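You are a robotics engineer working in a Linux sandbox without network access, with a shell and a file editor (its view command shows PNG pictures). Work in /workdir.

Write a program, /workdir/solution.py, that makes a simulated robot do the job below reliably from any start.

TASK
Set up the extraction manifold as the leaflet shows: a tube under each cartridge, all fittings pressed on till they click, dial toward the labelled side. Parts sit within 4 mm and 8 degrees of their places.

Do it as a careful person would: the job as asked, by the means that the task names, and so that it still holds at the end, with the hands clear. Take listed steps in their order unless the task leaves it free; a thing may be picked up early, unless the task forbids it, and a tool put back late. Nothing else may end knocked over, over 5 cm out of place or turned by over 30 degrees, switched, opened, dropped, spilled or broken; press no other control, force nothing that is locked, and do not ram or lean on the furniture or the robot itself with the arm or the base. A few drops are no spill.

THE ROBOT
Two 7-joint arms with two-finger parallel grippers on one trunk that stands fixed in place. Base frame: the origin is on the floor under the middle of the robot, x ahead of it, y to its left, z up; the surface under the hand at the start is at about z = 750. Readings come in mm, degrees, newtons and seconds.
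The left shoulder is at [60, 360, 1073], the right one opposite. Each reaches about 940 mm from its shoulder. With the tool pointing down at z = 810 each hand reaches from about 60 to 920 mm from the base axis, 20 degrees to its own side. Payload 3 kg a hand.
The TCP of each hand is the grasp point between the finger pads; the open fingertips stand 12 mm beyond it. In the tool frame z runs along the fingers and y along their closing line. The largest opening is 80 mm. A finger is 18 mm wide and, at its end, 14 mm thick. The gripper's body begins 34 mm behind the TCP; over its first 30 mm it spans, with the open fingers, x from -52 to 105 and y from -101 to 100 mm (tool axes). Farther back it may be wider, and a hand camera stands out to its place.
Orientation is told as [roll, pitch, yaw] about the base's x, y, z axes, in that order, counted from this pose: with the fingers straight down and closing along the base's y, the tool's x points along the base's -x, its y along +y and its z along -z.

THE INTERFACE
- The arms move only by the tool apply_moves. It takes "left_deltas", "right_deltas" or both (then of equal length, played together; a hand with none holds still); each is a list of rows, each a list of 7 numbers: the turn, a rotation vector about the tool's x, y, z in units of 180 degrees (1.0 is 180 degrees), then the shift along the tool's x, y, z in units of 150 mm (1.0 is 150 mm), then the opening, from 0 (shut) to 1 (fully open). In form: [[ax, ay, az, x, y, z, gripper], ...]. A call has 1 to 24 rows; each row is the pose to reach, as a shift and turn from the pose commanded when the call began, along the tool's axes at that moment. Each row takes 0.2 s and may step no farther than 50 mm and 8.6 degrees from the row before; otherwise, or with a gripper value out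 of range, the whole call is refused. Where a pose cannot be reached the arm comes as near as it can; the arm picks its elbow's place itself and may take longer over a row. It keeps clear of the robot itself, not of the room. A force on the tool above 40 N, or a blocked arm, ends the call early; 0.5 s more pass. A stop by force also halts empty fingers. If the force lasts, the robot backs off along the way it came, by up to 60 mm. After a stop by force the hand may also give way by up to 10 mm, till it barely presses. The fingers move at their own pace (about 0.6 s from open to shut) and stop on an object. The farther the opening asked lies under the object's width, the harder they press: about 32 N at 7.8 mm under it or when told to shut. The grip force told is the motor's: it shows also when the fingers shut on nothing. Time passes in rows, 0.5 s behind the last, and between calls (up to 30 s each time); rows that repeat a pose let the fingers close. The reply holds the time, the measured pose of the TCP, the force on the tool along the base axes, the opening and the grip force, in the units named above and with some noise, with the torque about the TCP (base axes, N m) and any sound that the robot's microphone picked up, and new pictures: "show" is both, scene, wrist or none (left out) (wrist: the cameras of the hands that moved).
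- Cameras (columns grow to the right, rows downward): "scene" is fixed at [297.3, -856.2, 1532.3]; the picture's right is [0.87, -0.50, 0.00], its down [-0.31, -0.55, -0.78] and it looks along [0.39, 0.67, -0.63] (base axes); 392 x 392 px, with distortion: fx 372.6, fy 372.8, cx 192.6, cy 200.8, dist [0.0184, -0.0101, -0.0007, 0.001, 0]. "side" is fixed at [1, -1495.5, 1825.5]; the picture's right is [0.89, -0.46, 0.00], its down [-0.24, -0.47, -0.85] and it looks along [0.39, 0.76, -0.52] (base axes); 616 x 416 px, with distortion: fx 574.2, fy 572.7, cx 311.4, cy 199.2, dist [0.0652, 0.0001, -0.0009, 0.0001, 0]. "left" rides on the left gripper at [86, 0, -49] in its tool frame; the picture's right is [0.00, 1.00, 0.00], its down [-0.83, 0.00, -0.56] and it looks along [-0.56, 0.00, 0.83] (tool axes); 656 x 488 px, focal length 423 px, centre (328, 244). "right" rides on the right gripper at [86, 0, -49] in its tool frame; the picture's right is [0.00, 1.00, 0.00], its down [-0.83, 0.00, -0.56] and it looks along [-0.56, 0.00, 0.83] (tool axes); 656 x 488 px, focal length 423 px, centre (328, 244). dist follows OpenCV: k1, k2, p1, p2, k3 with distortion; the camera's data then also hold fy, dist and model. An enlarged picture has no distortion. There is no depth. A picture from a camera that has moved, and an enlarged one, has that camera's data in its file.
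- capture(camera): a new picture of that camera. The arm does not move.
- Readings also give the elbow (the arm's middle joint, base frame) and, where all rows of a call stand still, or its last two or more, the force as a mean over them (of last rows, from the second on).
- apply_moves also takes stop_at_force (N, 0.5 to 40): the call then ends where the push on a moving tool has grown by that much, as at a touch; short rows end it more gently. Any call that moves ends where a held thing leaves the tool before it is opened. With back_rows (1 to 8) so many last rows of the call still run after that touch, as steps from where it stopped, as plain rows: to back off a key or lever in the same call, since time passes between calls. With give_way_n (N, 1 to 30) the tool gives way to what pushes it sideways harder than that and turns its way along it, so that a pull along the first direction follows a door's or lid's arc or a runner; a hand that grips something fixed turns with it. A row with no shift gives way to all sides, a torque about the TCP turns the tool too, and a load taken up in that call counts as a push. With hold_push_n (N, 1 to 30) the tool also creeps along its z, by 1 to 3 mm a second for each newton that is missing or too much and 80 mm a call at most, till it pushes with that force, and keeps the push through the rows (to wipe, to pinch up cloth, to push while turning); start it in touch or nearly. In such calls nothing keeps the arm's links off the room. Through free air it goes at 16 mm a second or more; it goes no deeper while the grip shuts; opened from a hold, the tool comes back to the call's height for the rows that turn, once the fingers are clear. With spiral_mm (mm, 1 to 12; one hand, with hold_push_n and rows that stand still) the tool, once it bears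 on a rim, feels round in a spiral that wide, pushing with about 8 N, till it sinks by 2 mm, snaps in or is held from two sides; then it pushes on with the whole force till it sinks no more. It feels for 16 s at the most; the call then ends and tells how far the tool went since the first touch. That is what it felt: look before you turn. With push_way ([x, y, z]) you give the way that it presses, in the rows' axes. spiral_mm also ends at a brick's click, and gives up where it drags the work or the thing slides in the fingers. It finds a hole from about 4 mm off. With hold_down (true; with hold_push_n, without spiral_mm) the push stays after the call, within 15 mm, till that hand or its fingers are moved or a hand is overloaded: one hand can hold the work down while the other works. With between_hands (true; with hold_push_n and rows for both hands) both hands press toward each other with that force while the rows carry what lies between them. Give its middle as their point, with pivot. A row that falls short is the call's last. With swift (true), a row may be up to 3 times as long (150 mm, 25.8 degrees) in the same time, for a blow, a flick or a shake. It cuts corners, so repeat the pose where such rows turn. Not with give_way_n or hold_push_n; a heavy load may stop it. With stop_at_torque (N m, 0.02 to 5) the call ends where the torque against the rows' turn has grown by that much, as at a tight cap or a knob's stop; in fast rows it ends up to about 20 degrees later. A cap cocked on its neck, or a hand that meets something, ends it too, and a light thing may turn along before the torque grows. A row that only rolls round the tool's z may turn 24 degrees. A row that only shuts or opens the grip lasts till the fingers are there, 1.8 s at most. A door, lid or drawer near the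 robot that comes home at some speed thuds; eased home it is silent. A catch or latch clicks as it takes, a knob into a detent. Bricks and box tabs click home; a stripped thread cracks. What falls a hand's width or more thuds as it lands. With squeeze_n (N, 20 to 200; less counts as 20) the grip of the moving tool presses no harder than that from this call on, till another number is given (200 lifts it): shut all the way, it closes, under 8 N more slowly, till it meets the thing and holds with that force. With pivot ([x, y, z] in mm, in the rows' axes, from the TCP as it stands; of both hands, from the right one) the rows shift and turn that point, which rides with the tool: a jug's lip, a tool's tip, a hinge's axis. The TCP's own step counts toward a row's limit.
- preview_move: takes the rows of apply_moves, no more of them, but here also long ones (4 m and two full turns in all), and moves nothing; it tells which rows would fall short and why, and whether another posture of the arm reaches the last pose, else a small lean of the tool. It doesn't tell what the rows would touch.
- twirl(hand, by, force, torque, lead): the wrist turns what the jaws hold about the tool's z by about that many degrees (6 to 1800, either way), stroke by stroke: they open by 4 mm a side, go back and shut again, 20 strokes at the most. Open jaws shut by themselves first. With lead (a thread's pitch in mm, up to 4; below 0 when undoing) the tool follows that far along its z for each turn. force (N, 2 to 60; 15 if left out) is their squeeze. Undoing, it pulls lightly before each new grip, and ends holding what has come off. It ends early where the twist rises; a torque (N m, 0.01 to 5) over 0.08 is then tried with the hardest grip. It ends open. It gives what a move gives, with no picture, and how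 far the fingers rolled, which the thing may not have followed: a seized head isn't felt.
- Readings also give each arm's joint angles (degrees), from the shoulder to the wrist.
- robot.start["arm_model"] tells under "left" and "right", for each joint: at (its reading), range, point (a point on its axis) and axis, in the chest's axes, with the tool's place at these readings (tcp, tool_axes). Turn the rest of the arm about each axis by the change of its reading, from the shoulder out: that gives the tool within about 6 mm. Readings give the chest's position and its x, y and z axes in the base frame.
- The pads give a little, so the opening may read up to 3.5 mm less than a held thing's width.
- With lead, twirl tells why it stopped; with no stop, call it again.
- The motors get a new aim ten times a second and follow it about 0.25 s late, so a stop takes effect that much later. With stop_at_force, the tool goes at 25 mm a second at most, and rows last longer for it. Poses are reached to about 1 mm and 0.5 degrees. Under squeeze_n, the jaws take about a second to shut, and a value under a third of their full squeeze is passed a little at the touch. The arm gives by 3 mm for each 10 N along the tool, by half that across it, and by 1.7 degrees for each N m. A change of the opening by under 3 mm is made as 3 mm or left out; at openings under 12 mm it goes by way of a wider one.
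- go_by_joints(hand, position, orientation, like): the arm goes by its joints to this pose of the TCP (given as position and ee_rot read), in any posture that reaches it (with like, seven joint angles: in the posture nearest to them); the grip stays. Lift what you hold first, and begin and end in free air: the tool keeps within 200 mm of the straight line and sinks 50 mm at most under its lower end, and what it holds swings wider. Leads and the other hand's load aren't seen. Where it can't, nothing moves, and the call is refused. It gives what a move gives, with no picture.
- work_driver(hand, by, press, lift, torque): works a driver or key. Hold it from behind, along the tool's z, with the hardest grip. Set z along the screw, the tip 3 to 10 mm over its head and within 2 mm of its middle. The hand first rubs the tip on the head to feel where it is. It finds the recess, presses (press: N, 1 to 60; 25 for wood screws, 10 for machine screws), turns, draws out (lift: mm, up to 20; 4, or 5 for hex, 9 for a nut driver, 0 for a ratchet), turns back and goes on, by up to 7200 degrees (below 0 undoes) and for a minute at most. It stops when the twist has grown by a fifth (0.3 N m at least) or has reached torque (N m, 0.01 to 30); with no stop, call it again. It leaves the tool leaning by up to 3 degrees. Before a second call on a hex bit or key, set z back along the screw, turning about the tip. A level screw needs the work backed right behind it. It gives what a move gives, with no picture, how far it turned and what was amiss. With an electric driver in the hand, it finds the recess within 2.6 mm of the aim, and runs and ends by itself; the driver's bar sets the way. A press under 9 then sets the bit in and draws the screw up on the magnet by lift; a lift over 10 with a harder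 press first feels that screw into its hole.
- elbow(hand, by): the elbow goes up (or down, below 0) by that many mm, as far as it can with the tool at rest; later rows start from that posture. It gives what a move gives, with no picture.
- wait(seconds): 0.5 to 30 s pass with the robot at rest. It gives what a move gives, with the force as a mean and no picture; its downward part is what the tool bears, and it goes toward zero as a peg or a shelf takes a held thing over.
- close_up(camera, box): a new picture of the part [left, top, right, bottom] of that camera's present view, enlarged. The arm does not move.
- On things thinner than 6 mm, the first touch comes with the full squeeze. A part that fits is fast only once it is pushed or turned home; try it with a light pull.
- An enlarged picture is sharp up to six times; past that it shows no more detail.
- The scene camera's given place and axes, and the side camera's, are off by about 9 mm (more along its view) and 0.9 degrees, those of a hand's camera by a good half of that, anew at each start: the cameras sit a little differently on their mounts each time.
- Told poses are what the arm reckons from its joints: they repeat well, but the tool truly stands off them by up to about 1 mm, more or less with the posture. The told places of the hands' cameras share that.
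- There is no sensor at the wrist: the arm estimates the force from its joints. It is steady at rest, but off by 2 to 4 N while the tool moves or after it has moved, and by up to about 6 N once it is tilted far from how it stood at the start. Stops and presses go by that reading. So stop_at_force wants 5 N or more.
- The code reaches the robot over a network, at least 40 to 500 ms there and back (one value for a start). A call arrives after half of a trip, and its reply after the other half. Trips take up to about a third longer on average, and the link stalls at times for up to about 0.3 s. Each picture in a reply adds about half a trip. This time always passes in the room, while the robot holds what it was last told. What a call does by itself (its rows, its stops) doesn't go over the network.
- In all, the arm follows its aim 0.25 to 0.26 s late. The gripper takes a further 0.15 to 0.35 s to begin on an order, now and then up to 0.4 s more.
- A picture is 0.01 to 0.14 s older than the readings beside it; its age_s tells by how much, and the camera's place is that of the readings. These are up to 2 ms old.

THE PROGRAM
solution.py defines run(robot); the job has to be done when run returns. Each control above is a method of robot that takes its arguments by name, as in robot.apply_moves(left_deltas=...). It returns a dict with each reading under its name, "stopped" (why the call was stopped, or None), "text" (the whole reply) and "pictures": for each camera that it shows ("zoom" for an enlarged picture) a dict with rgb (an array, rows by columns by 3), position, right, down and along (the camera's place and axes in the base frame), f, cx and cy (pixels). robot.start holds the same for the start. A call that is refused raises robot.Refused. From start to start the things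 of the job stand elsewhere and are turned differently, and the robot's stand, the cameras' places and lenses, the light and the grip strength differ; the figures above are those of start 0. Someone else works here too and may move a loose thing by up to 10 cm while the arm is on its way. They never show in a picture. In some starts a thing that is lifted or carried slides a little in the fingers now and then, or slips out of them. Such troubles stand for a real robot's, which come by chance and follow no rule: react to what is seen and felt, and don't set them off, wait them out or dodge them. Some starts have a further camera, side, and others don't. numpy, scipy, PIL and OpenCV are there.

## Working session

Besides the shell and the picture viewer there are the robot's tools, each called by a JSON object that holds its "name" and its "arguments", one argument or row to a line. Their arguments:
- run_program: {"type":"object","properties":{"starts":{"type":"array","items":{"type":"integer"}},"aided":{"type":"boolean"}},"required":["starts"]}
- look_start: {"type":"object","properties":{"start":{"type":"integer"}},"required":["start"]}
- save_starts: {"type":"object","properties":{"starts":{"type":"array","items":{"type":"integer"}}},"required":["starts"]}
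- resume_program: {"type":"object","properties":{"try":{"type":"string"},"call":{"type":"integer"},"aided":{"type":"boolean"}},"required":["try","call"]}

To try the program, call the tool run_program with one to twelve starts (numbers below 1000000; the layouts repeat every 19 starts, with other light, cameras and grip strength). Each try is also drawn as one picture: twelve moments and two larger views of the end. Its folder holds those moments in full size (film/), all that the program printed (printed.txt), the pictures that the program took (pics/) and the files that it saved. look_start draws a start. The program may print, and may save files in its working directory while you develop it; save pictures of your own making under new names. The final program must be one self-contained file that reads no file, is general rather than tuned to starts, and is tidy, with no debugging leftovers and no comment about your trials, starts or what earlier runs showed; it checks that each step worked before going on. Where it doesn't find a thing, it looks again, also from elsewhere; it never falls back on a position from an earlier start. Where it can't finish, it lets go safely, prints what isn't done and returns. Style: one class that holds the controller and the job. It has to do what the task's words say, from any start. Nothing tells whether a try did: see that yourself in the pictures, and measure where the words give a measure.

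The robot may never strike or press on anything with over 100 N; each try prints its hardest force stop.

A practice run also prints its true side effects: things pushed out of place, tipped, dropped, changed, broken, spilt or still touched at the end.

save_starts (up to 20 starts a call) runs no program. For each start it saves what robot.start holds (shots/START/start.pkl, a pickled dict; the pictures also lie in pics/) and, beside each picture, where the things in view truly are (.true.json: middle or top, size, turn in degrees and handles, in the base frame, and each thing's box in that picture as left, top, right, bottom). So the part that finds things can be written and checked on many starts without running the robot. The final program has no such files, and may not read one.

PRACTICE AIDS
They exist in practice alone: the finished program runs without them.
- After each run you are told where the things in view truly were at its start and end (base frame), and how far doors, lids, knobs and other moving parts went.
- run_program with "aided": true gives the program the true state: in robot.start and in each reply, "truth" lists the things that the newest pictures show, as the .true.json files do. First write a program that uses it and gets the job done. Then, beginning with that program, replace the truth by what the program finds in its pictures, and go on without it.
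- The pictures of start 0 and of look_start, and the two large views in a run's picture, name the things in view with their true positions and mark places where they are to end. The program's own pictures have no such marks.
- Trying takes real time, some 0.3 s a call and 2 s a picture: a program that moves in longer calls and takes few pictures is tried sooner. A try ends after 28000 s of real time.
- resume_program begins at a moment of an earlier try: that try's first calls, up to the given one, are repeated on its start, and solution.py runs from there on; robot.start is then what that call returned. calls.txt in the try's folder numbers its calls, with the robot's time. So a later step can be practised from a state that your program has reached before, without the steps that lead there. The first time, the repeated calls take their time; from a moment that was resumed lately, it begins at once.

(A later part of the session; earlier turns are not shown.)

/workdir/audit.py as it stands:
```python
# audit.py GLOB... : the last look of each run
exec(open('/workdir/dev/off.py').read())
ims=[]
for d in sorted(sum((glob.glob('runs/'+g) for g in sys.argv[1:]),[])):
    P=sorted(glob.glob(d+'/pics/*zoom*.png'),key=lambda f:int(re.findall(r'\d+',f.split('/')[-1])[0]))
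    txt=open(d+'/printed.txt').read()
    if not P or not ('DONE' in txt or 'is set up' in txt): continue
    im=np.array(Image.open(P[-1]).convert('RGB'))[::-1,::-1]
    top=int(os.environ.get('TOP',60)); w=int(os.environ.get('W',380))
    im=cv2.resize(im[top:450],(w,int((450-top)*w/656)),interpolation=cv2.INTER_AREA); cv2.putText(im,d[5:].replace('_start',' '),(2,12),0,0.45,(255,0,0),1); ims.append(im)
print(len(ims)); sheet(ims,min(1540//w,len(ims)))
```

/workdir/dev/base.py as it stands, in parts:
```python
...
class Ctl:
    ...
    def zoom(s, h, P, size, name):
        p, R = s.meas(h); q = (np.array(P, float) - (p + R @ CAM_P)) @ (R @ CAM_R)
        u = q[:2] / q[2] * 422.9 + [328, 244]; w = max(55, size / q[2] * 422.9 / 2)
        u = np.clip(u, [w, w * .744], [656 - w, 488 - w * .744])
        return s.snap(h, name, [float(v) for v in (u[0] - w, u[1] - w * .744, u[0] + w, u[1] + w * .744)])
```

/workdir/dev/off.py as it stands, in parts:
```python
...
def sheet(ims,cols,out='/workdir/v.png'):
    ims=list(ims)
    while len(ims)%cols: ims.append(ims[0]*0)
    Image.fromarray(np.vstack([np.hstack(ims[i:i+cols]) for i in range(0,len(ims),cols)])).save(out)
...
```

{"name": "run_program", "arguments": {
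  "starts": [234,236,237,238,239,240,241,242,243,244,245,246]
}}

```text
start 234: the program ran to its end; ended at 885 s after 547 calls; force stops 0; side effects: none; picture: runs/035_start234/film.png
truly, at the start (base frame, mm): glass manifold tank middle [623.0, -220.0, 811.0], turned -94.0 degrees; white tube carrier middle [516.0, -510.0, 805.0], turned -90.0 degrees; white manifold lid middle [631.0, -509.0, 775.0], turned -90.0 degrees; amber test tube middle [646.0, 194.0, 804.0], turned -90.0 degrees; amber test tube middle [646.0, 152.0, 804.0], turned -90.0 degrees; amber test tube middle [646.0, 110.0, 804.0], turned -90.0 degrees; amber test tube middle [646.0, 68.0, 804.0], turned -90.0 degrees; amber test tube middle [646.0, 26.0, 804.0], turned -90.0 degrees; blue stopcock middle [424.0, 232.0, 755.0], turned -141.0 degrees; green sorbent cartridge middle [626.0, 273.0, 759.0], turned 165.0 degrees; blue stopcock middle [493.0, 262.0, 755.0], turned 131.0 degrees; green sorbent cartridge middle [439.0, -203.0, 759.0], turned -167.0 degrees; blue stopcock middle [436.0, 160.0, 755.0], turned -20.0 degrees; green sorbent cartridge middle [580.0, 110.0, 792.0], turned -90.0 degrees; blue stopcock middle [553.0, 272.0, 755.0], turned -88.0 degrees; green sorbent cartridge middle [580.0, 68.0, 792.0], turned -90.0 degrees
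truly, at the end (base frame, mm): glass manifold tank middle [623.0, -220.0, 811.0], turned -94.0 degrees; white tube carrier middle [623.0, -233.0, 809.0], turned -93.0 degrees; white manifold lid middle [624.0, -231.0, 885.0], turned -94.0 degrees; amber test tube middle [620.0, -286.0, 812.0], turned -81.0 degrees; amber test tube middle [621.0, -257.0, 812.0], turned -93.0 degrees; amber test tube middle [624.0, -207.0, 812.0], turned -113.0 degrees; amber test tube middle [625.0, -180.0, 812.0], turned -77.0 degrees; amber test tube middle [627.0, -152.0, 812.0], turned -78.0 degrees; blue stopcock middle [622.0, -205.0, 903.0], turned -92.0 degrees; green sorbent cartridge middle [622.0, -255.0, 950.0], turned 87.0 degrees; blue stopcock middle [619.0, -255.0, 902.0], turned -92.0 degrees; green sorbent cartridge middle [626.0, -205.0, 950.0], turned 130.0 degrees; blue stopcock middle [624.0, -177.0, 902.0], turned -92.0 degrees; green sorbent cartridge middle [621.0, -283.0, 950.0], turned -51.0 degrees; blue stopcock middle [617.0, -283.0, 902.0], turned -94.0 degrees; green sorbent cartridge middle [627.0, -178.0, 950.0], turned -108.0 degrees
The manifold is set up.

start 236: the program ran to its end; ended at 1140 s after 655 calls; force stops 0; side effects: none; picture: runs/035_start236/film.png
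truly, at the start (base frame, mm): glass manifold tank middle [770.0, -250.0, 811.0], turned -90.0 degrees; white tube carrier middle [661.0, -550.0, 805.0], turned -92.0 degrees; white manifold lid middle [776.0, -555.0, 775.0], turned -92.0 degrees; amber test tube middle [796.0, 144.0, 804.0], turned -90.0 degrees; amber test tube middle [796.0, 102.0, 804.0], turned -90.0 degrees; amber test tube middle [796.0, 60.0, 804.0], turned -90.0 degrees; amber test tube middle [796.0, 18.0, 804.0], turned -90.0 degrees; amber test tube middle [796.0, -24.0, 804.0], turned -90.0 degrees; blue stopcock middle [559.0, 95.0, 755.0], turned 129.0 degrees; green sorbent cartridge middle [629.0, -211.0, 759.0], turned 63.0 degrees; blue stopcock middle [647.0, -307.0, 755.0], turned 17.0 degrees; green sorbent cartridge middle [755.0, 208.0, 759.0], turned 151.0 degrees; blue stopcock middle [593.0, -42.0, 755.0], turned 75.0 degrees; green sorbent cartridge middle [730.0, 60.0, 792.0], turned -90.0 degrees; blue stopcock middle [685.0, 198.0, 755.0], turned -148.0 degrees; green sorbent cartridge middle [730.0, 18.0, 792.0], turned -90.0 degrees
truly, at the end (base frame, mm): glass manifold tank middle [754.0, -252.0, 811.0], turned -90.0 degrees; white tube carrier middle [755.0, -265.0, 809.0], turned -90.0 degrees; white manifold lid middle [755.0, -264.0, 885.0], turned -90.0 degrees; amber test tube middle [755.0, -318.0, 812.0], turned -33.0 degrees; amber test tube middle [755.0, -290.0, 812.0], turned -45.0 degrees; amber test tube middle [755.0, -239.0, 812.0], turned 150.0 degrees; amber test tube middle [755.0, -212.0, 812.0], turned -60.0 degrees; amber test tube middle [755.0, -185.0, 812.0], turned -60.0 degrees; blue stopcock middle [752.0, -317.0, 902.0], turned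 -95.0 degrees; green sorbent cartridge middle [755.0, -317.0, 950.0], turned -172.0 degrees; blue stopcock middle [751.0, -183.0, 902.0], turned -91.0 degrees; green sorbent cartridge middle [755.0, -290.0, 950.0], turned 179.0 degrees; blue stopcock middle [752.0, -290.0, 902.0], turned -90.0 degrees; green sorbent cartridge middle [755.0, -240.0, 950.0], turned -62.0 degrees; blue stopcock middle [752.0, -211.0, 903.0], turned -90.0 degrees; green sorbent cartridge middle [755.0, -211.0, 950.0], turned -107.0 degrees
Setback: the plug is not where it should be.
The manifold is set up.

start 237: the program ran to its end; ended at 1121 s after 611 calls; force stops 0; side effects: none; picture: runs/035_start237/film.png
truly, at the start (base frame, mm): glass manifold tank middle [668.0, -291.0, 811.0], turned -93.0 degrees; white tube carrier middle [582.0, -645.0, 805.0], turned -71.0 degrees; white manifold lid middle [691.0, -607.0, 775.0], turned -71.0 degrees; amber test tube middle [696.0, 94.0, 804.0], turned -90.0 degrees; amber test tube middle [696.0, 52.0, 804.0], turned -90.0 degrees; amber test tube middle [696.0, 10.0, 804.0], turned -90.0 degrees; amber test tube middle [696.0, -32.0, 804.0], turned -90.0 degrees; amber test tube middle [696.0, -74.0, 804.0], turned -90.0 degrees; blue stopcock middle [646.0, 182.0, 755.0], turned -161.0 degrees; green sorbent cartridge middle [509.0, -31.0, 763.0], turned 70.0 degrees; blue stopcock middle [582.0, 149.0, 755.0], turned -47.0 degrees; green sorbent cartridge middle [502.0, 122.0, 759.0], turned 21.0 degrees; blue stopcock middle [495.0, -51.0, 755.0], turned -91.0 degrees; green sorbent cartridge middle [630.0, 10.0, 792.0], turned -90.0 degrees; blue stopcock middle [478.0, -106.0, 755.0], turned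 157.0 degrees; green sorbent cartridge middle [630.0, -32.0, 792.0], turned -90.0 degrees
truly, at the end (base frame, mm): glass manifold tank middle [669.0, -291.0, 811.0], turned -93.0 degrees; white tube carrier middle [669.0, -304.0, 809.0], turned -93.0 degrees; white manifold lid middle [670.0, -301.0, 885.0], turned -93.0 degrees; amber test tube middle [666.0, -357.0, 812.0], turned -63.0 degrees; amber test tube middle [668.0, -329.0, 812.0], turned -78.0 degrees; amber test tube middle [670.0, -279.0, 812.0], turned -93.0 degrees; amber test tube middle [671.0, -250.0, 812.0], turned -79.0 degrees; amber test tube middle [673.0, -223.0, 812.0], turned -78.0 degrees; blue stopcock middle [669.0, -248.0, 902.0], turned -92.0 degrees; green sorbent cartridge middle [671.0, -276.0, 950.0], turned -90.0 degrees; blue stopcock middle [665.0, -326.0, 903.0], turned -94.0 degrees; green sorbent cartridge middle [670.0, -326.0, 950.0], turned 177.0 degrees; blue stopcock middle [664.0, -354.0, 903.0], turned -91.0 degrees; green sorbent cartridge middle [667.0, -354.0, 950.0], turned -109.0 degrees; blue stopcock middle [668.0, -276.0, 903.0], turned -91.0 degrees; green sorbent cartridge middle [673.0, -248.0, 950.0], turned -110.0 degrees
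The manifold is set up.

start 238: the program ran to its end; ended at 1195 s after 689 calls; force stops 0; side effects: none; picture: runs/035_start238/film.png
truly, at the start (base frame, mm): glass manifold tank middle [667.0, -257.0, 811.0], turned -81.0 degrees; white tube carrier middle [586.0, -567.0, 805.0], turned -85.0 degrees; white manifold lid middle [700.0, -558.0, 775.0], turned -85.0 degrees; amber test tube middle [696.0, 144.0, 804.0], turned -90.0 degrees; amber test tube middle [696.0, 102.0, 804.0], turned -90.0 degrees; amber test tube middle [696.0, 60.0, 804.0], turned -90.0 degrees; amber test tube middle [696.0, 18.0, 804.0], turned -90.0 degrees; amber test tube middle [696.0, -24.0, 804.0], turned -90.0 degrees; blue stopcock middle [474.0, 43.0, 755.0], turned -148.0 degrees; green sorbent cartridge middle [479.0, -154.0, 759.0], turned 1.0 degrees; blue stopcock middle [498.0, -239.0, 755.0], turned 18.0 degrees; green sorbent cartridge middle [647.0, -102.0, 759.0], turned -2.0 degrees; blue stopcock middle [563.0, -234.0, 755.0], turned 54.0 degrees; green sorbent cartridge middle [630.0, 60.0, 792.0], turned -90.0 degrees; blue stopcock middle [541.0, -120.0, 755.0], turned 160.0 degrees; green sorbent cartridge middle [630.0, 18.0, 792.0], turned -90.0 degrees
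truly, at the end (base frame, mm): glass manifold tank middle [668.0, -257.0, 811.0], turned -81.0 degrees; white tube carrier middle [671.0, -268.0, 809.0], turned -81.0 degrees; white manifold lid middle [671.0, -268.0, 885.0], turned -81.0 degrees; amber test tube middle [679.0, -321.0, 812.0], turned -37.0 degrees; amber test tube middle [674.0, -293.0, 812.0], turned -66.0 degrees; amber test tube middle [667.0, -244.0, 812.0], turned -98.0 degrees; amber test tube middle [663.0, -216.0, 812.0], turned -66.0 degrees; amber test tube middle [659.0, -189.0, 812.0], turned -67.0 degrees; blue stopcock middle [659.0, -216.0, 902.0], turned -81.0 degrees; green sorbent cartridge middle [667.0, -243.0, 950.0], turned 168.0 degrees; blue stopcock middle [671.0, -293.0, 902.0], turned -77.0 degrees; green sorbent cartridge middle [674.0, -293.0, 950.0], turned 69.0 degrees; blue stopcock middle [655.0, -188.0, 902.0], turned -81.0 degrees; green sorbent cartridge middle [679.0, -320.0, 950.0], turned -38.0 degrees; blue stopcock middle [663.0, -243.0, 902.0], turned -83.0 degrees; green sorbent cartridge middle [662.0, -215.0, 950.0], turned -82.0 degrees
The manifold is set up.

start 239: the program ran to its end; ended at 1218 s after 687 calls; force stops 0; side effects: none; picture: runs/035_start239/film.png
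truly, at the start (base frame, mm): glass manifold tank middle [618.0, -150.0, 811.0], turned -91.0 degrees; white tube carrier middle [531.0, -450.0, 805.0], turned -90.0 degrees; white manifold lid middle [646.0, -451.0, 775.0], turned -90.0 degrees; amber test tube middle [646.0, 244.0, 804.0], turned -90.0 degrees; amber test tube middle [646.0, 202.0, 804.0], turned -90.0 degrees; amber test tube middle [646.0, 160.0, 804.0], turned -90.0 degrees; amber test tube middle [646.0, 118.0, 804.0], turned -90.0 degrees; amber test tube middle [646.0, 76.0, 804.0], turned -90.0 degrees; blue stopcock middle [445.0, 191.0, 755.0], turned -44.0 degrees; green sorbent cartridge middle [617.0, 324.0, 759.0], turned -25.0 degrees; blue stopcock middle [434.0, 9.0, 755.0], turned 113.0 degrees; green sorbent cartridge middle [556.0, 298.0, 759.0], turned 135.0 degrees; blue stopcock middle [467.0, -154.0, 755.0], turned -173.0 degrees; green sorbent cartridge middle [580.0, 160.0, 792.0], turned -90.0 degrees; blue stopcock middle [529.0, -48.0, 755.0], turned 69.0 degrees; green sorbent cartridge middle [580.0, 118.0, 792.0], turned -90.0 degrees
truly, at the end (base frame, mm): glass manifold tank middle [618.0, -150.0, 811.0], turned -91.0 degrees; white tube carrier middle [618.0, -161.0, 809.0], turned -91.0 degrees; white manifold lid middle [619.0, -161.0, 885.0], turned -91.0 degrees; amber test tube middle [617.0, -213.0, 812.0], turned -77.0 degrees; amber test tube middle [618.0, -187.0, 812.0], turned -46.0 degrees; amber test tube middle [618.0, -137.0, 812.0], turned -137.0 degrees; amber test tube middle [620.0, -109.0, 812.0], turned -91.0 degrees; amber test tube middle [620.0, -81.0, 812.0], turned -76.0 degrees; blue stopcock middle [615.0, -186.0, 902.0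], turned -93.0 degrees; green sorbent cartridge middle [618.0, -187.0, 950.0], turned 60.0 degrees; blue stopcock middle [614.0, -214.0, 902.0], turned -92.0 degrees; green sorbent cartridge middle [620.0, -136.0, 950.0], turned 41.0 degrees; blue stopcock middle [618.0, -80.0, 902.0], turned -92.0 degrees; green sorbent cartridge middle [618.0, -214.0, 950.0], turned -65.0 degrees; blue stopcock middle [616.0, -136.0, 902.0], turned -92.0 degrees; green sorbent cartridge middle [620.0, -108.0, 950.0], turned -93.0 degrees
Setback: the gauge is not seen in the jaws.
Setback: the gauge is not seen in the jaws.
The manifold is set up.

start 240: the program ran to its end; ended at 1138 s after 644 calls; force stops 0; side effects: none; picture: runs/035_start240/film.png
truly, at the start (base frame, mm): glass manifold tank middle [575.0, -106.0, 811.0], turned -93.0 degrees; white tube carrier middle [483.0, -391.0, 805.0], turned -90.0 degrees; white manifold lid middle [598.0, -392.0, 775.0], turned -90.0 degrees; amber test tube middle [596.0, 294.0, 804.0], turned -90.0 degrees; amber test tube middle [596.0, 252.0, 804.0], turned -90.0 degrees; amber test tube middle [596.0, 210.0, 804.0], turned -90.0 degrees; amber test tube middle [596.0, 168.0, 804.0], turned -90.0 degrees; amber test tube middle [596.0, 126.0, 804.0], turned -90.0 degrees; blue stopcock middle [382.0, 210.0, 755.0], turned 67.0 degrees; green sorbent cartridge middle [378.0, -31.0, 759.0], turned -72.0 degrees; blue stopcock middle [522.0, 32.0, 755.0], turned -91.0 degrees; green sorbent cartridge middle [385.0, 308.0, 759.0], turned 90.0 degrees; blue stopcock middle [418.0, 180.0, 757.0], turned -171.0 degrees; green sorbent cartridge middle [530.0, 210.0, 792.0], turned -90.0 degrees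; blue stopcock middle [482.0, -100.0, 755.0], turned 103.0 degrees; green sorbent cartridge middle [530.0, 168.0, 792.0], turned -90.0 degrees
truly, at the end (base frame, mm): glass manifold tank middle [575.0, -106.0, 811.0], turned -93.0 degrees; white tube carrier middle [576.0, -117.0, 809.0], turned -93.0 degrees; white manifold lid middle [576.0, -117.0, 885.0], turned -93.0 degrees; amber test tube middle [573.0, -170.0, 812.0], turned -79.0 degrees; amber test tube middle [574.0, -141.0, 812.0], turned -137.0 degrees; amber test tube middle [577.0, -91.0, 812.0], turned -108.0 degrees; amber test tube middle [578.0, -64.0, 812.0], turned -93.0 degrees; amber test tube middle [580.0, -36.0, 812.0], turned -93.0 degrees; blue stopcock middle [570.0, -170.0, 902.0], turned -91.0 degrees; green sorbent cartridge middle [577.0, -92.0, 950.0], turned 131.0 degrees; blue stopcock middle [576.0, -36.0, 902.0], turned -93.0 degrees; green sorbent cartridge middle [575.0, -142.0, 950.0], turned 55.0 degrees; blue stopcock middle [572.0, -142.0, 903.0], turned -93.0 degrees; green sorbent cartridge middle [574.0, -170.0, 950.0], turned -121.0 degrees; blue stopcock middle [574.0, -92.0, 902.0], turned -91.0 degrees; green sorbent cartridge middle [579.0, -64.0, 950.0], turned -109.0 degrees
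The manifold is set up.

start 241: the program ran to its end; ended at 1099 s after 591 calls; force stops 0; side effects: none; picture: runs/035_start241/film.png
truly, at the start (base frame, mm): glass manifold tank middle [674.0, -219.0, 811.0], turned -88.0 degrees; white tube carrier middle [588.0, -498.0, 805.0], turned -94.0 degrees; white manifold lid middle [703.0, -505.0, 775.0], turned -94.0 degrees; amber test tube middle [696.0, 194.0, 804.0], turned -90.0 degrees; amber test tube middle [696.0, 152.0, 804.0], turned -90.0 degrees; amber test tube middle [696.0, 110.0, 804.0], turned -90.0 degrees; amber test tube middle [696.0, 68.0, 804.0], turned -90.0 degrees; amber test tube middle [696.0, 26.0, 804.0], turned -90.0 degrees; blue stopcock middle [512.0, -98.0, 755.0], turned 178.0 degrees; green sorbent cartridge middle [508.0, -195.0, 759.0], turned -97.0 degrees; blue stopcock middle [498.0, -10.0, 755.0], turned 47.0 degrees; green sorbent cartridge middle [499.0, 83.0, 759.0], turned -106.0 degrees; blue stopcock middle [479.0, -63.0, 755.0], turned 24.0 degrees; green sorbent cartridge middle [630.0, 110.0, 792.0], turned -90.0 degrees; blue stopcock middle [485.0, 168.0, 755.0], turned 28.0 degrees; green sorbent cartridge middle [630.0, 68.0, 792.0], turned -90.0 degrees
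truly, at the end (base frame, mm): glass manifold tank middle [675.0, -219.0, 811.0], turned -88.0 degrees; white tube carrier middle [676.0, -230.0, 809.0], turned -88.0 degrees; white manifold lid middle [676.0, -229.0, 885.0], turned -88.0 degrees; amber test tube middle [677.0, -284.0, 812.0], turned -43.0 degrees; amber test tube middle [677.0, -255.0, 812.0], turned -43.0 degrees; amber test tube middle [675.0, -205.0, 812.0], turned -133.0 degrees; amber test tube middle [674.0, -178.0, 812.0], turned -72.0 degrees; amber test tube middle [673.0, -150.0, 812.0], turned -73.0 degrees; blue stopcock middle [671.0, -177.0, 902.0], turned -87.0 degrees; green sorbent cartridge middle [675.0, -204.0, 950.0], turned -84.0 degrees; blue stopcock middle [674.0, -254.0, 903.0], turned -89.0 degrees; green sorbent cartridge middle [677.0, -254.0, 950.0], turned 124.0 degrees; blue stopcock middle [672.0, -205.0, 902.0], turned -88.0 degrees; green sorbent cartridge middle [678.0, -282.0, 950.0], turned -58.0 degrees; blue stopcock middle [674.0, -283.0, 902.0], turned -86.0 degrees; green sorbent cartridge middle [675.0, -177.0, 950.0], turned -104.0 degrees
Setback: the stopcock was missed.
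The manifold is set up.

start 242: the program ran to its end; ended at 1405 s after 751 calls; force stops 0; side effects: none; picture: runs/035_start242/film.png
truly, at the start (base frame, mm): glass manifold tank middle [772.0, -152.0, 811.0], turned -92.0 degrees; white tube carrier middle [687.0, -478.0, 805.0], turned -68.0 degrees; white manifold lid middle [794.0, -435.0, 775.0], turned -68.0 degrees; amber test tube middle [796.0, 244.0, 804.0], turned -90.0 degrees; amber test tube middle [796.0, 202.0, 804.0], turned -90.0 degrees; amber test tube middle [796.0, 160.0, 804.0], turned -90.0 degrees; amber test tube middle [796.0, 118.0, 804.0], turned -90.0 degrees; amber test tube middle [796.0, 76.0, 804.0], turned -90.0 degrees; blue stopcock middle [709.0, 312.0, 755.0], turned -177.0 degrees; green sorbent cartridge middle [616.0, 250.0, 759.0], turned -106.0 degrees; blue stopcock middle [641.0, 344.0, 755.0], turned 148.0 degrees; green sorbent cartridge middle [747.0, -1.0, 759.0], turned -114.0 degrees; blue stopcock middle [655.0, -28.0, 755.0], turned -1.0 degrees; green sorbent cartridge middle [730.0, 160.0, 792.0], turned -90.0 degrees; blue stopcock middle [626.0, -172.0, 755.0], turned 46.0 degrees; green sorbent cartridge middle [730.0, 118.0, 792.0], turned -90.0 degrees
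truly, at the end (base frame, mm): glass manifold tank middle [737.0, -161.0, 811.0], turned -92.0 degrees; white tube carrier middle [737.0, -172.0, 809.0], turned -92.0 degrees; white manifold lid middle [737.0, -171.0, 885.0], turned -92.0 degrees; amber test tube middle [735.0, -226.0, 812.0], turned -61.0 degrees; amber test tube middle [736.0, -198.0, 812.0], turned -77.0 degrees; amber test tube middle [738.0, -148.0, 812.0], turned -77.0 degrees; amber test tube middle [739.0, -120.0, 812.0], turned -108.0 degrees; amber test tube middle [740.0, -91.0, 812.0], turned -107.0 degrees; blue stopcock middle [733.0, -196.0, 903.0], turned -92.0 degrees; green sorbent cartridge middle [736.0, -224.0, 950.0], turned 126.0 degrees; blue stopcock middle [732.0, -224.0, 902.0], turned -93.0 degrees; green sorbent cartridge middle [737.0, -196.0, 950.0], turned -168.0 degrees; blue stopcock middle [736.0, -118.0, 903.0], turned -92.0 degrees; green sorbent cartridge middle [738.0, -145.0, 950.0], turned -64.0 degrees; blue stopcock middle [737.0, -90.0, 903.0], turned -92.0 degrees; green sorbent cartridge middle [739.0, -118.0, 950.0], turned -94.0 degrees
Setback: the cartridge is not where it should be.
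The manifold is set up.

start 243: the program ran to its end; ended at 973 s after 563 calls; force stops 0; side effects: none; picture: runs/035_start243/film.png
truly, at the start (base frame, mm): glass manifold tank middle [624.0, -101.0, 811.0], turned -96.0 degrees; white tube carrier middle [533.0, -401.0, 805.0], turned -81.0 degrees; white manifold lid middle [646.0, -382.0, 775.0], turned -81.0 degrees; amber test tube middle [646.0, 294.0, 804.0], turned -90.0 degrees; amber test tube middle [646.0, 252.0, 804.0], turned -90.0 degrees; amber test tube middle [646.0, 210.0, 804.0], turned -90.0 degrees; amber test tube middle [646.0, 168.0, 804.0], turned -90.0 degrees; amber test tube middle [646.0, 126.0, 804.0], turned -90.0 degrees; blue stopcock middle [505.0, -28.0, 755.0], turned -38.0 degrees; green sorbent cartridge middle [400.0, 271.0, 757.0], turned 103.0 degrees; blue stopcock middle [412.0, 93.0, 755.0], turned -15.0 degrees; green sorbent cartridge middle [582.0, 360.0, 759.0], turned -21.0 degrees; blue stopcock middle [443.0, -82.0, 755.0], turned 155.0 degrees; green sorbent cartridge middle [580.0, 210.0, 792.0], turned -90.0 degrees; blue stopcock middle [510.0, -200.0, 755.0], turned 63.0 degrees; green sorbent cartridge middle [580.0, 168.0, 792.0], turned -90.0 degrees
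truly, at the end (base frame, mm): glass manifold tank middle [624.0, -101.0, 811.0], turned -96.0 degrees; white tube carrier middle [625.0, -111.0, 809.0], turned -96.0 degrees; white manifold lid middle [624.0, -112.0, 885.0], turned -96.0 degrees; amber test tube middle [619.0, -163.0, 812.0], turned -111.0 degrees; amber test tube middle [621.0, -135.0, 812.0], turned -139.0 degrees; amber test tube middle [628.0, -86.0, 812.0], turned -111.0 degrees; amber test tube middle [631.0, -59.0, 812.0], turned -97.0 degrees; amber test tube middle [633.0, -31.0, 812.0], turned -97.0 degrees; blue stopcock middle [618.0, -137.0, 903.0], turned -98.0 degrees; green sorbent cartridge middle [627.0, -87.0, 950.0], turned -149.0 degrees; blue stopcock middle [623.0, -87.0, 903.0], turned -99.0 degrees; green sorbent cartridge middle [621.0, -137.0, 950.0], turned 57.0 degrees; blue stopcock middle [615.0, -165.0, 902.0], turned -96.0 degrees; green sorbent cartridge middle [618.0, -165.0, 950.0], turned -171.0 degrees; blue stopcock middle [626.0, -59.0, 903.0], turned -97.0 degrees; green sorbent cartridge middle [630.0, -59.0, 950.0], turned -114.0 degrees
Setback: the rack and the tank are not both to be seen.
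The manifold is set up.

start 244: the program ran to its end; ended at 983 s after 621 calls; force stops 0; side effects: none; picture: runs/035_start244/film.png
truly, at the start (base frame, mm): glass manifold tank middle [620.0, -250.0, 811.0], turned -90.0 degrees; white tube carrier middle [525.0, -578.0, 805.0], turned -70.0 degrees; white manifold lid middle [634.0, -539.0, 775.0], turned -70.0 degrees; amber test tube middle [646.0, 144.0, 804.0], turned -90.0 degrees; amber test tube middle [646.0, 102.0, 804.0], turned -90.0 degrees; amber test tube middle [646.0, 60.0, 804.0], turned -90.0 degrees; amber test tube middle [646.0, 18.0, 804.0], turned -90.0 degrees; amber test tube middle [646.0, -24.0, 804.0], turned -90.0 degrees; blue stopcock middle [504.0, -122.0, 755.0], turned -171.0 degrees; green sorbent cartridge middle [466.0, -177.0, 759.0], turned 13.0 degrees; blue stopcock middle [504.0, 213.0, 755.0], turned -5.0 degrees; green sorbent cartridge middle [437.0, -89.0, 759.0], turned -114.0 degrees; blue stopcock middle [603.0, -111.0, 755.0], turned -81.0 degrees; green sorbent cartridge middle [580.0, 60.0, 792.0], turned -90.0 degrees; blue stopcock middle [451.0, -296.0, 755.0], turned 11.0 degrees; green sorbent cartridge middle [580.0, 18.0, 792.0], turned -90.0 degrees
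truly, at the end (base frame, mm): glass manifold tank middle [620.0, -250.0, 811.0], turned -90.0 degrees; white tube carrier middle [620.0, -262.0, 809.0], turned -91.0 degrees; white manifold lid middle [621.0, -260.0, 885.0], turned -90.0 degrees; amber test tube middle [620.0, -315.0, 812.0], turned -91.0 degrees; amber test tube middle [619.0, -288.0, 812.0], turned -90.0 degrees; amber test tube middle [620.0, -238.0, 812.0], turned -91.0 degrees; amber test tube middle [620.0, -210.0, 812.0], turned -75.0 degrees; amber test tube middle [621.0, -182.0, 812.0], turned -73.0 degrees; blue stopcock middle [618.0, -235.0, 902.0], turned -90.0 degrees; green sorbent cartridge middle [621.0, -235.0, 950.0], turned 104.0 degrees; blue stopcock middle [618.0, -313.0, 903.0], turned -89.0 degrees; green sorbent cartridge middle [621.0, -285.0, 950.0], turned 57.0 degrees; blue stopcock middle [618.0, -179.0, 902.0], turned -89.0 degrees; green sorbent cartridge middle [621.0, -313.0, 950.0], turned -61.0 degrees; blue stopcock middle [618.0, -207.0, 903.0], turned -91.0 degrees; green sorbent cartridge middle [622.0, -207.0, 950.0], turned -108.0 degrees
Setback: the hand met something on its way to the stopcock.
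The manifold is set up.

start 245: the program ran to its end; ended at 915 s after 558 calls; force stops 0; side effects: none; picture: runs/035_start245/film.png
truly, at the start (base frame, mm): glass manifold tank middle [718.0, -231.0, 811.0], turned -92.0 degrees; white tube carrier middle [620.0, -553.0, 805.0], turned -89.0 degrees; white manifold lid middle [735.0, -551.0, 775.0], turned -89.0 degrees; amber test tube middle [746.0, 144.0, 804.0], turned -90.0 degrees; amber test tube middle [746.0, 102.0, 804.0], turned -90.0 degrees; amber test tube middle [746.0, 60.0, 804.0], turned -90.0 degrees; amber test tube middle [746.0, 18.0, 804.0], turned -90.0 degrees; amber test tube middle [746.0, -24.0, 804.0], turned -90.0 degrees; blue stopcock middle [694.0, 226.0, 755.0], turned 2.0 degrees; green sorbent cartridge middle [535.0, 138.0, 759.0], turned -80.0 degrees; blue stopcock middle [532.0, -78.0, 755.0], turned 128.0 degrees; green sorbent cartridge middle [592.0, -213.0, 759.0], turned 24.0 degrees; blue stopcock middle [590.0, 199.0, 755.0], turned 89.0 degrees; green sorbent cartridge middle [680.0, 60.0, 792.0], turned -90.0 degrees; blue stopcock middle [528.0, 56.0, 755.0], turned -56.0 degrees; green sorbent cartridge middle [680.0, 18.0, 792.0], turned -90.0 degrees
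truly, at the end (base frame, mm): glass manifold tank middle [719.0, -231.0, 811.0], turned -92.0 degrees; white tube carrier middle [719.0, -243.0, 809.0], turned -91.0 degrees; white manifold lid middle [719.0, -242.0, 885.0], turned -92.0 degrees; amber test tube middle [718.0, -297.0, 812.0], turned -60.0 degrees; amber test tube middle [719.0, -269.0, 812.0], turned -62.0 degrees; amber test tube middle [719.0, -219.0, 812.0], turned 134.0 degrees; amber test tube middle [720.0, -190.0, 812.0], turned -76.0 degrees; amber test tube middle [721.0, -162.0, 812.0], turned -77.0 degrees; blue stopcock middle [714.0, -295.0, 902.0], turned -91.0 degrees; green sorbent cartridge middle [719.0, -267.0, 950.0], turned 41.0 degrees; blue stopcock middle [717.0, -217.0, 902.0], turned -89.0 degrees; green sorbent cartridge middle [718.0, -295.0, 950.0], turned 176.0 degrees; blue stopcock middle [715.0, -267.0, 902.0], turned -91.0 degrees; green sorbent cartridge middle [720.0, -217.0, 950.0], turned -46.0 degrees; blue stopcock middle [718.0, -161.0, 902.0], turned -92.0 degrees; green sorbent cartridge middle [721.0, -189.0, 950.0], turned -106.0 degrees
The manifold is set up.

start 246: the program ran to its end; ended at 1467 s after 735 calls; force stops 0; side effects: none; picture: runs/035_start246/film.png
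truly, at the start (base frame, mm): glass manifold tank middle [773.0, -207.0, 811.0], turned -89.0 degrees; white tube carrier middle [687.0, -484.0, 805.0], turned -89.0 degrees; white manifold lid middle [802.0, -482.0, 775.0], turned -89.0 degrees; amber test tube middle [796.0, 194.0, 804.0], turned -90.0 degrees; amber test tube middle [796.0, 152.0, 804.0], turned -90.0 degrees; amber test tube middle [796.0, 110.0, 804.0], turned -90.0 degrees; amber test tube middle [796.0, 68.0, 804.0], turned -90.0 degrees; amber test tube middle [796.0, 26.0, 804.0], turned -90.0 degrees; blue stopcock middle [592.0, 147.0, 755.0], turned -9.0 degrees; green sorbent cartridge middle [737.0, 288.0, 759.0], turned -162.0 degrees; blue stopcock middle [567.0, 257.0, 755.0], turned -176.0 degrees; green sorbent cartridge middle [672.0, -82.0, 759.0], turned -165.0 degrees; blue stopcock middle [579.0, -42.0, 755.0], turned 52.0 degrees; green sorbent cartridge middle [730.0, 110.0, 792.0], turned -90.0 degrees; blue stopcock middle [670.0, -153.0, 755.0], turned -46.0 degrees; green sorbent cartridge middle [730.0, 68.0, 792.0], turned -90.0 degrees
truly, at the end (base frame, mm): glass manifold tank middle [748.0, -212.0, 811.0], turned -89.0 degrees; white tube carrier middle [749.0, -223.0, 809.0], turned -89.0 degrees; white manifold lid middle [749.0, -222.0, 885.0], turned -89.0 degrees; amber test tube middle [750.0, -276.0, 812.0], turned -71.0 degrees; amber test tube middle [749.0, -249.0, 812.0], turned -75.0 degrees; amber test tube middle [748.0, -197.0, 812.0], turned 166.0 degrees; amber test tube middle [748.0, -171.0, 812.0], turned -43.0 degrees; amber test tube middle [747.0, -143.0, 812.0], turned -58.0 degrees; blue stopcock middle [745.0, -169.0, 902.0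], turned -88.0 degrees; green sorbent cartridge middle [749.0, -246.0, 950.0], turned 73.0 degrees; blue stopcock middle [745.0, -197.0, 902.0], turned -87.0 degrees; green sorbent cartridge middle [749.0, -197.0, 950.0], turned 151.0 degrees; blue stopcock middle [746.0, -275.0, 902.0], turned -87.0 degrees; green sorbent cartridge middle [750.0, -274.0, 950.0], turned -88.0 degrees; blue stopcock middle [744.0, -141.0, 902.0], turned -86.0 degrees; green sorbent cartridge middle [748.0, -168.0, 950.0], turned -90.0 degrees
Setback: a thing has slipped out of the jaws.
Setback: a thing has slipped out of the jaws.
Setback: the cartridge is not where it should be.
The manifold is set up.
```

```bash
cd /workdir && cp solution.py solution_035.py && export OMP_NUM_THREADS=1 && python audit.py '035_*'
```

```text
12
```

View /workdir/v.png

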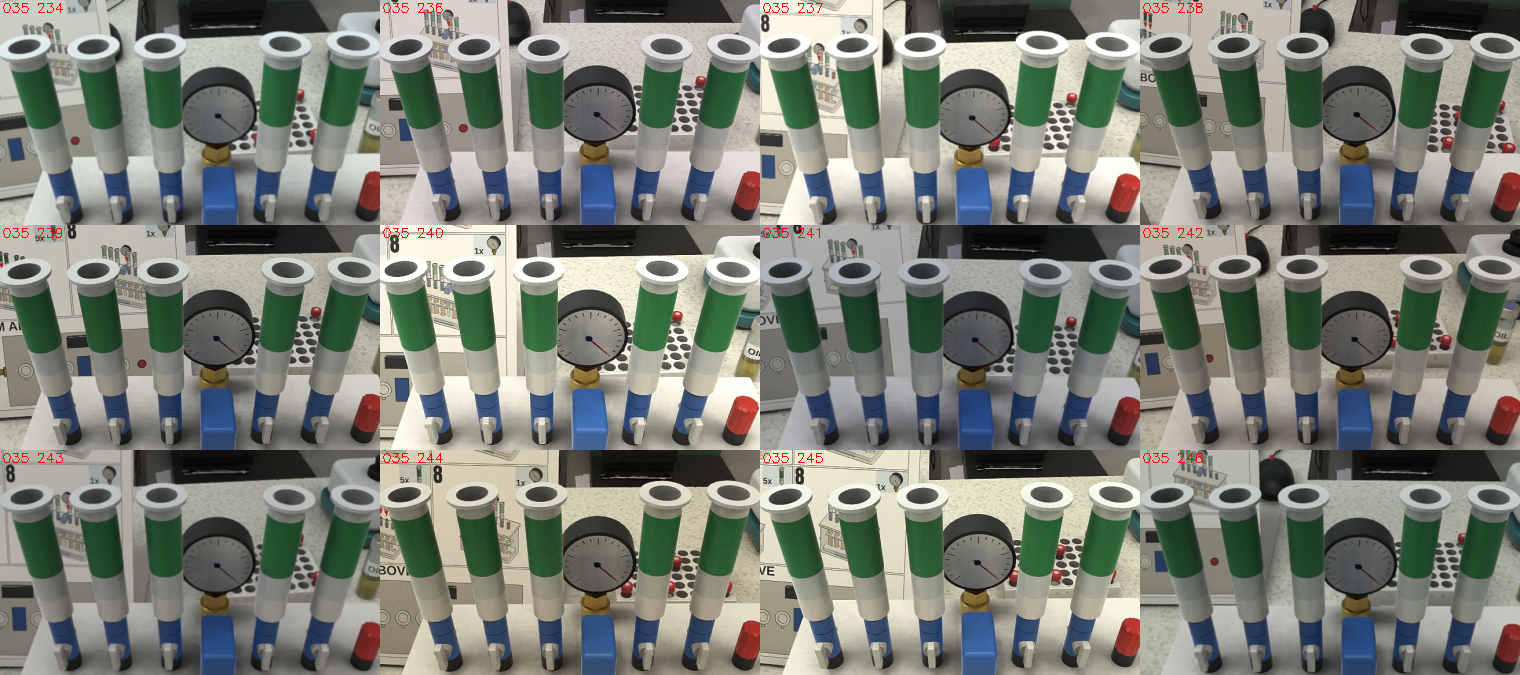

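```bash
cd /workdir && head -3 runs/035_start239/calls.txt | cut -c1-200; for s in 234 236 237 238 239 240 241 242 243 244 245 246; do echo $s thud:$(grep -c thud runs/035_start$s/calls.txt) left:$(grep -c "left the tool" runs/035_start$s/calls.txt) $(ls runs/035_start$s/pics | grep -c png); done; ls runs/035_start239/pics | tail -5; cat audit.py
```

```text
1 2.2 s apply_moves
2 2.4 s capture
3 2.7 s capture
234 thud:0 left:0 133
236 thud:0 left:0 156
237 thud:0 left:0 143
238 thud:0 left:0 161
239 thud:0 left:0 173
240 thud:0 left:0 151
241 thud:0 left:0 147
242 thud:0 left:0 175
243 thud:0 left:0 142
244 thud:0 left:0 152
245 thud:0 left:0 138
246 thud:0 left:0 186
738_zoom.png
742_zoom.json
742_zoom.png
744_zoom.json
744_zoom.png
# audit.py GLOB... : the last look of each run
exec(open('/workdir/dev/off.py').read())
ims=[]
for d in sorted(sum((glob.glob('runs/'+g) for g in sys.argv[1:]),[])):
    P=sorted(glob.glob(d+'/pics/*zoom*.png'),key=lambda f:int(re.findall(r'\d+',f.split('/')[-1])[0]))
    txt=open(d+'/printed.txt').read()
    if not P or not ('DONE' in txt or 'is set up' in txt): continue
    im=np.array(Image.open(P[-1]).convert('RGB'))[::-1,::-1]
    top=int(os.environ.get('TOP',60)); w=int(os.environ.get('W',380))
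    im=cv2.resize(im[top:450],(w,int((450-top)*w/656)),interpolation=cv2.INTER_AREA); cv2.putText(im,d[5:].replace('_start',' '),(2,12),0,0.45,(255,0,0),1); ims.append(im)
print(len(ims)); sheet(ims,min(1540//w,len(ims)))
```

View /workdir/runs/035_start239/film.png

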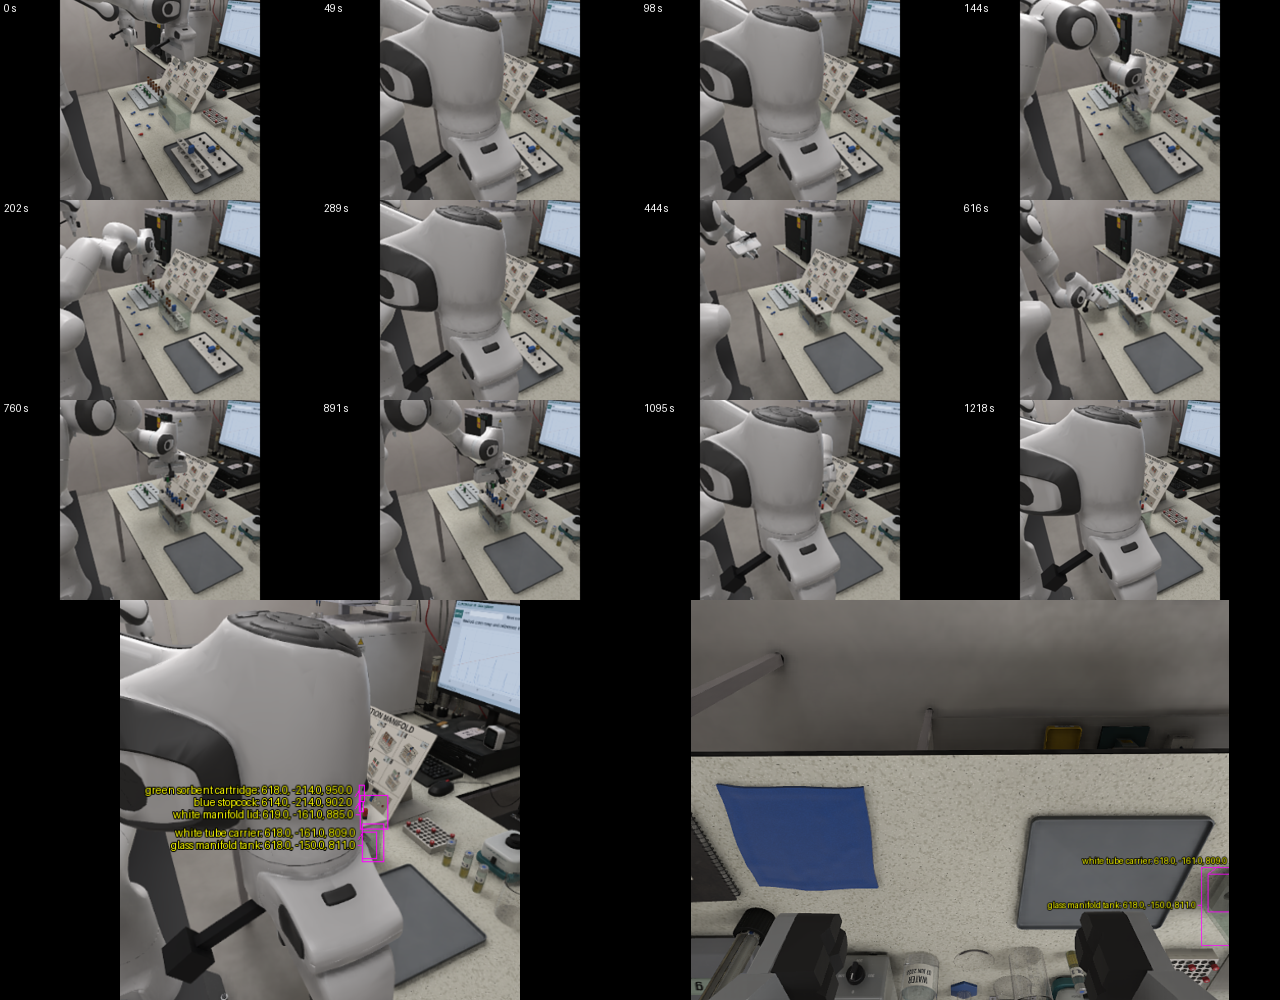

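```bash
cd /workdir && export OMP_NUM_THREADS=1 && cat > z1.py <<'EOF'
exec(open('/workdir/dev/off.py').read())
d='runs/'+sys.argv[1]; P=sorted(glob.glob(d+'/pics/*zoom*.png'),key=lambda f:int(re.findall(r'\d+',f.split('/')[-1])[0]))
ims=[]
for f in P[int(sys.argv[2]):int(sys.argv[3]) or None]:
    im=np.ascontiguousarray(cv2.resize(np.array(Image.open(f).convert('RGB'))[::-1,::-1],(328,244),interpolation=cv2.INTER_AREA)); cv2.putText(im,f.split('/')[-1],(2,12),0,0.45,(255,0,0),1); ims.append(im)
sheet(ims,4)
EOF
python z1.py 035_start239 -20 0
```

```text
(no output)
```

View /workdir/v.png

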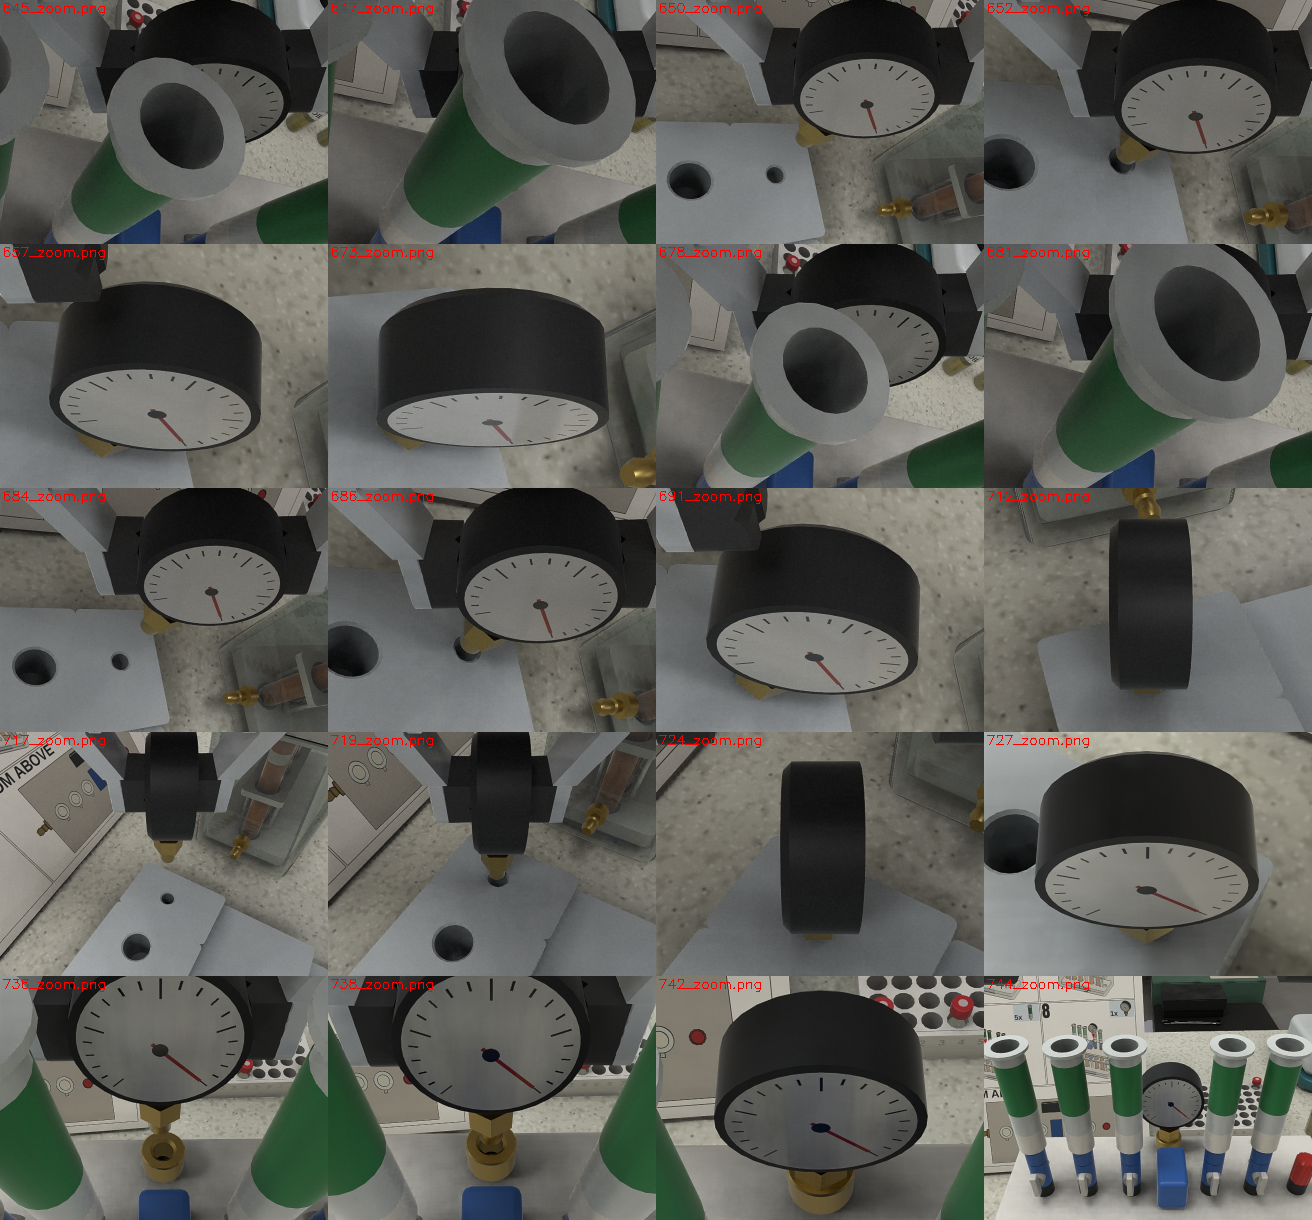

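```bash
cd /workdir && export OMP_NUM_THREADS=1 && for s in 246 244 241; do echo $s $(ls runs/035_start$s/pics | grep "left.png" | cut -d_ -f1 | tr '\n' ' '); done; cat > z2.py <<'EOF'
exec(open('/workdir/dev/off.py').read())
ims=[]
for s in sys.argv[1:]:
    d='runs/035_start'+s; num=lambda f:int(re.findall(r'\d+',f.split('/')[-1])[0])
    L=sorted(map(num,glob.glob(d+'/pics/*left.png'))); firsts=[n for n,m in zip(L[1:],L) if n-m>8]
    Z=sorted(glob.glob(d+'/pics/*zoom.png'),key=num)
    for n in firsts:
        for f in [z for z in Z if num(z)<n][-2:]+[f'{d}/pics/{n:03d}_left.png']+[z for z in Z if num(z)>n][:1]:
            im=np.ascontiguousarray(cv2.resize(np.array(Image.open(f).convert('RGB'))[::-1,::-1],(328,244),interpolation=cv2.INTER_AREA)); cv2.putText(im,s+' '+f.split('/')[-1],(2,12),0,0.45,(255,0,0),1); ims.append(im)
sheet(ims,4)
EOF
python z2.py 246 244 241
```

```text
246 000 002 005 009 013 016 093 096 099 103 106 128 132 135 138 141 698 701 704 707
244 000 002 005 009 012 015 070 079 404 407 410 413
241 000 002 005 009 013 016 034 038 041 045 048
```

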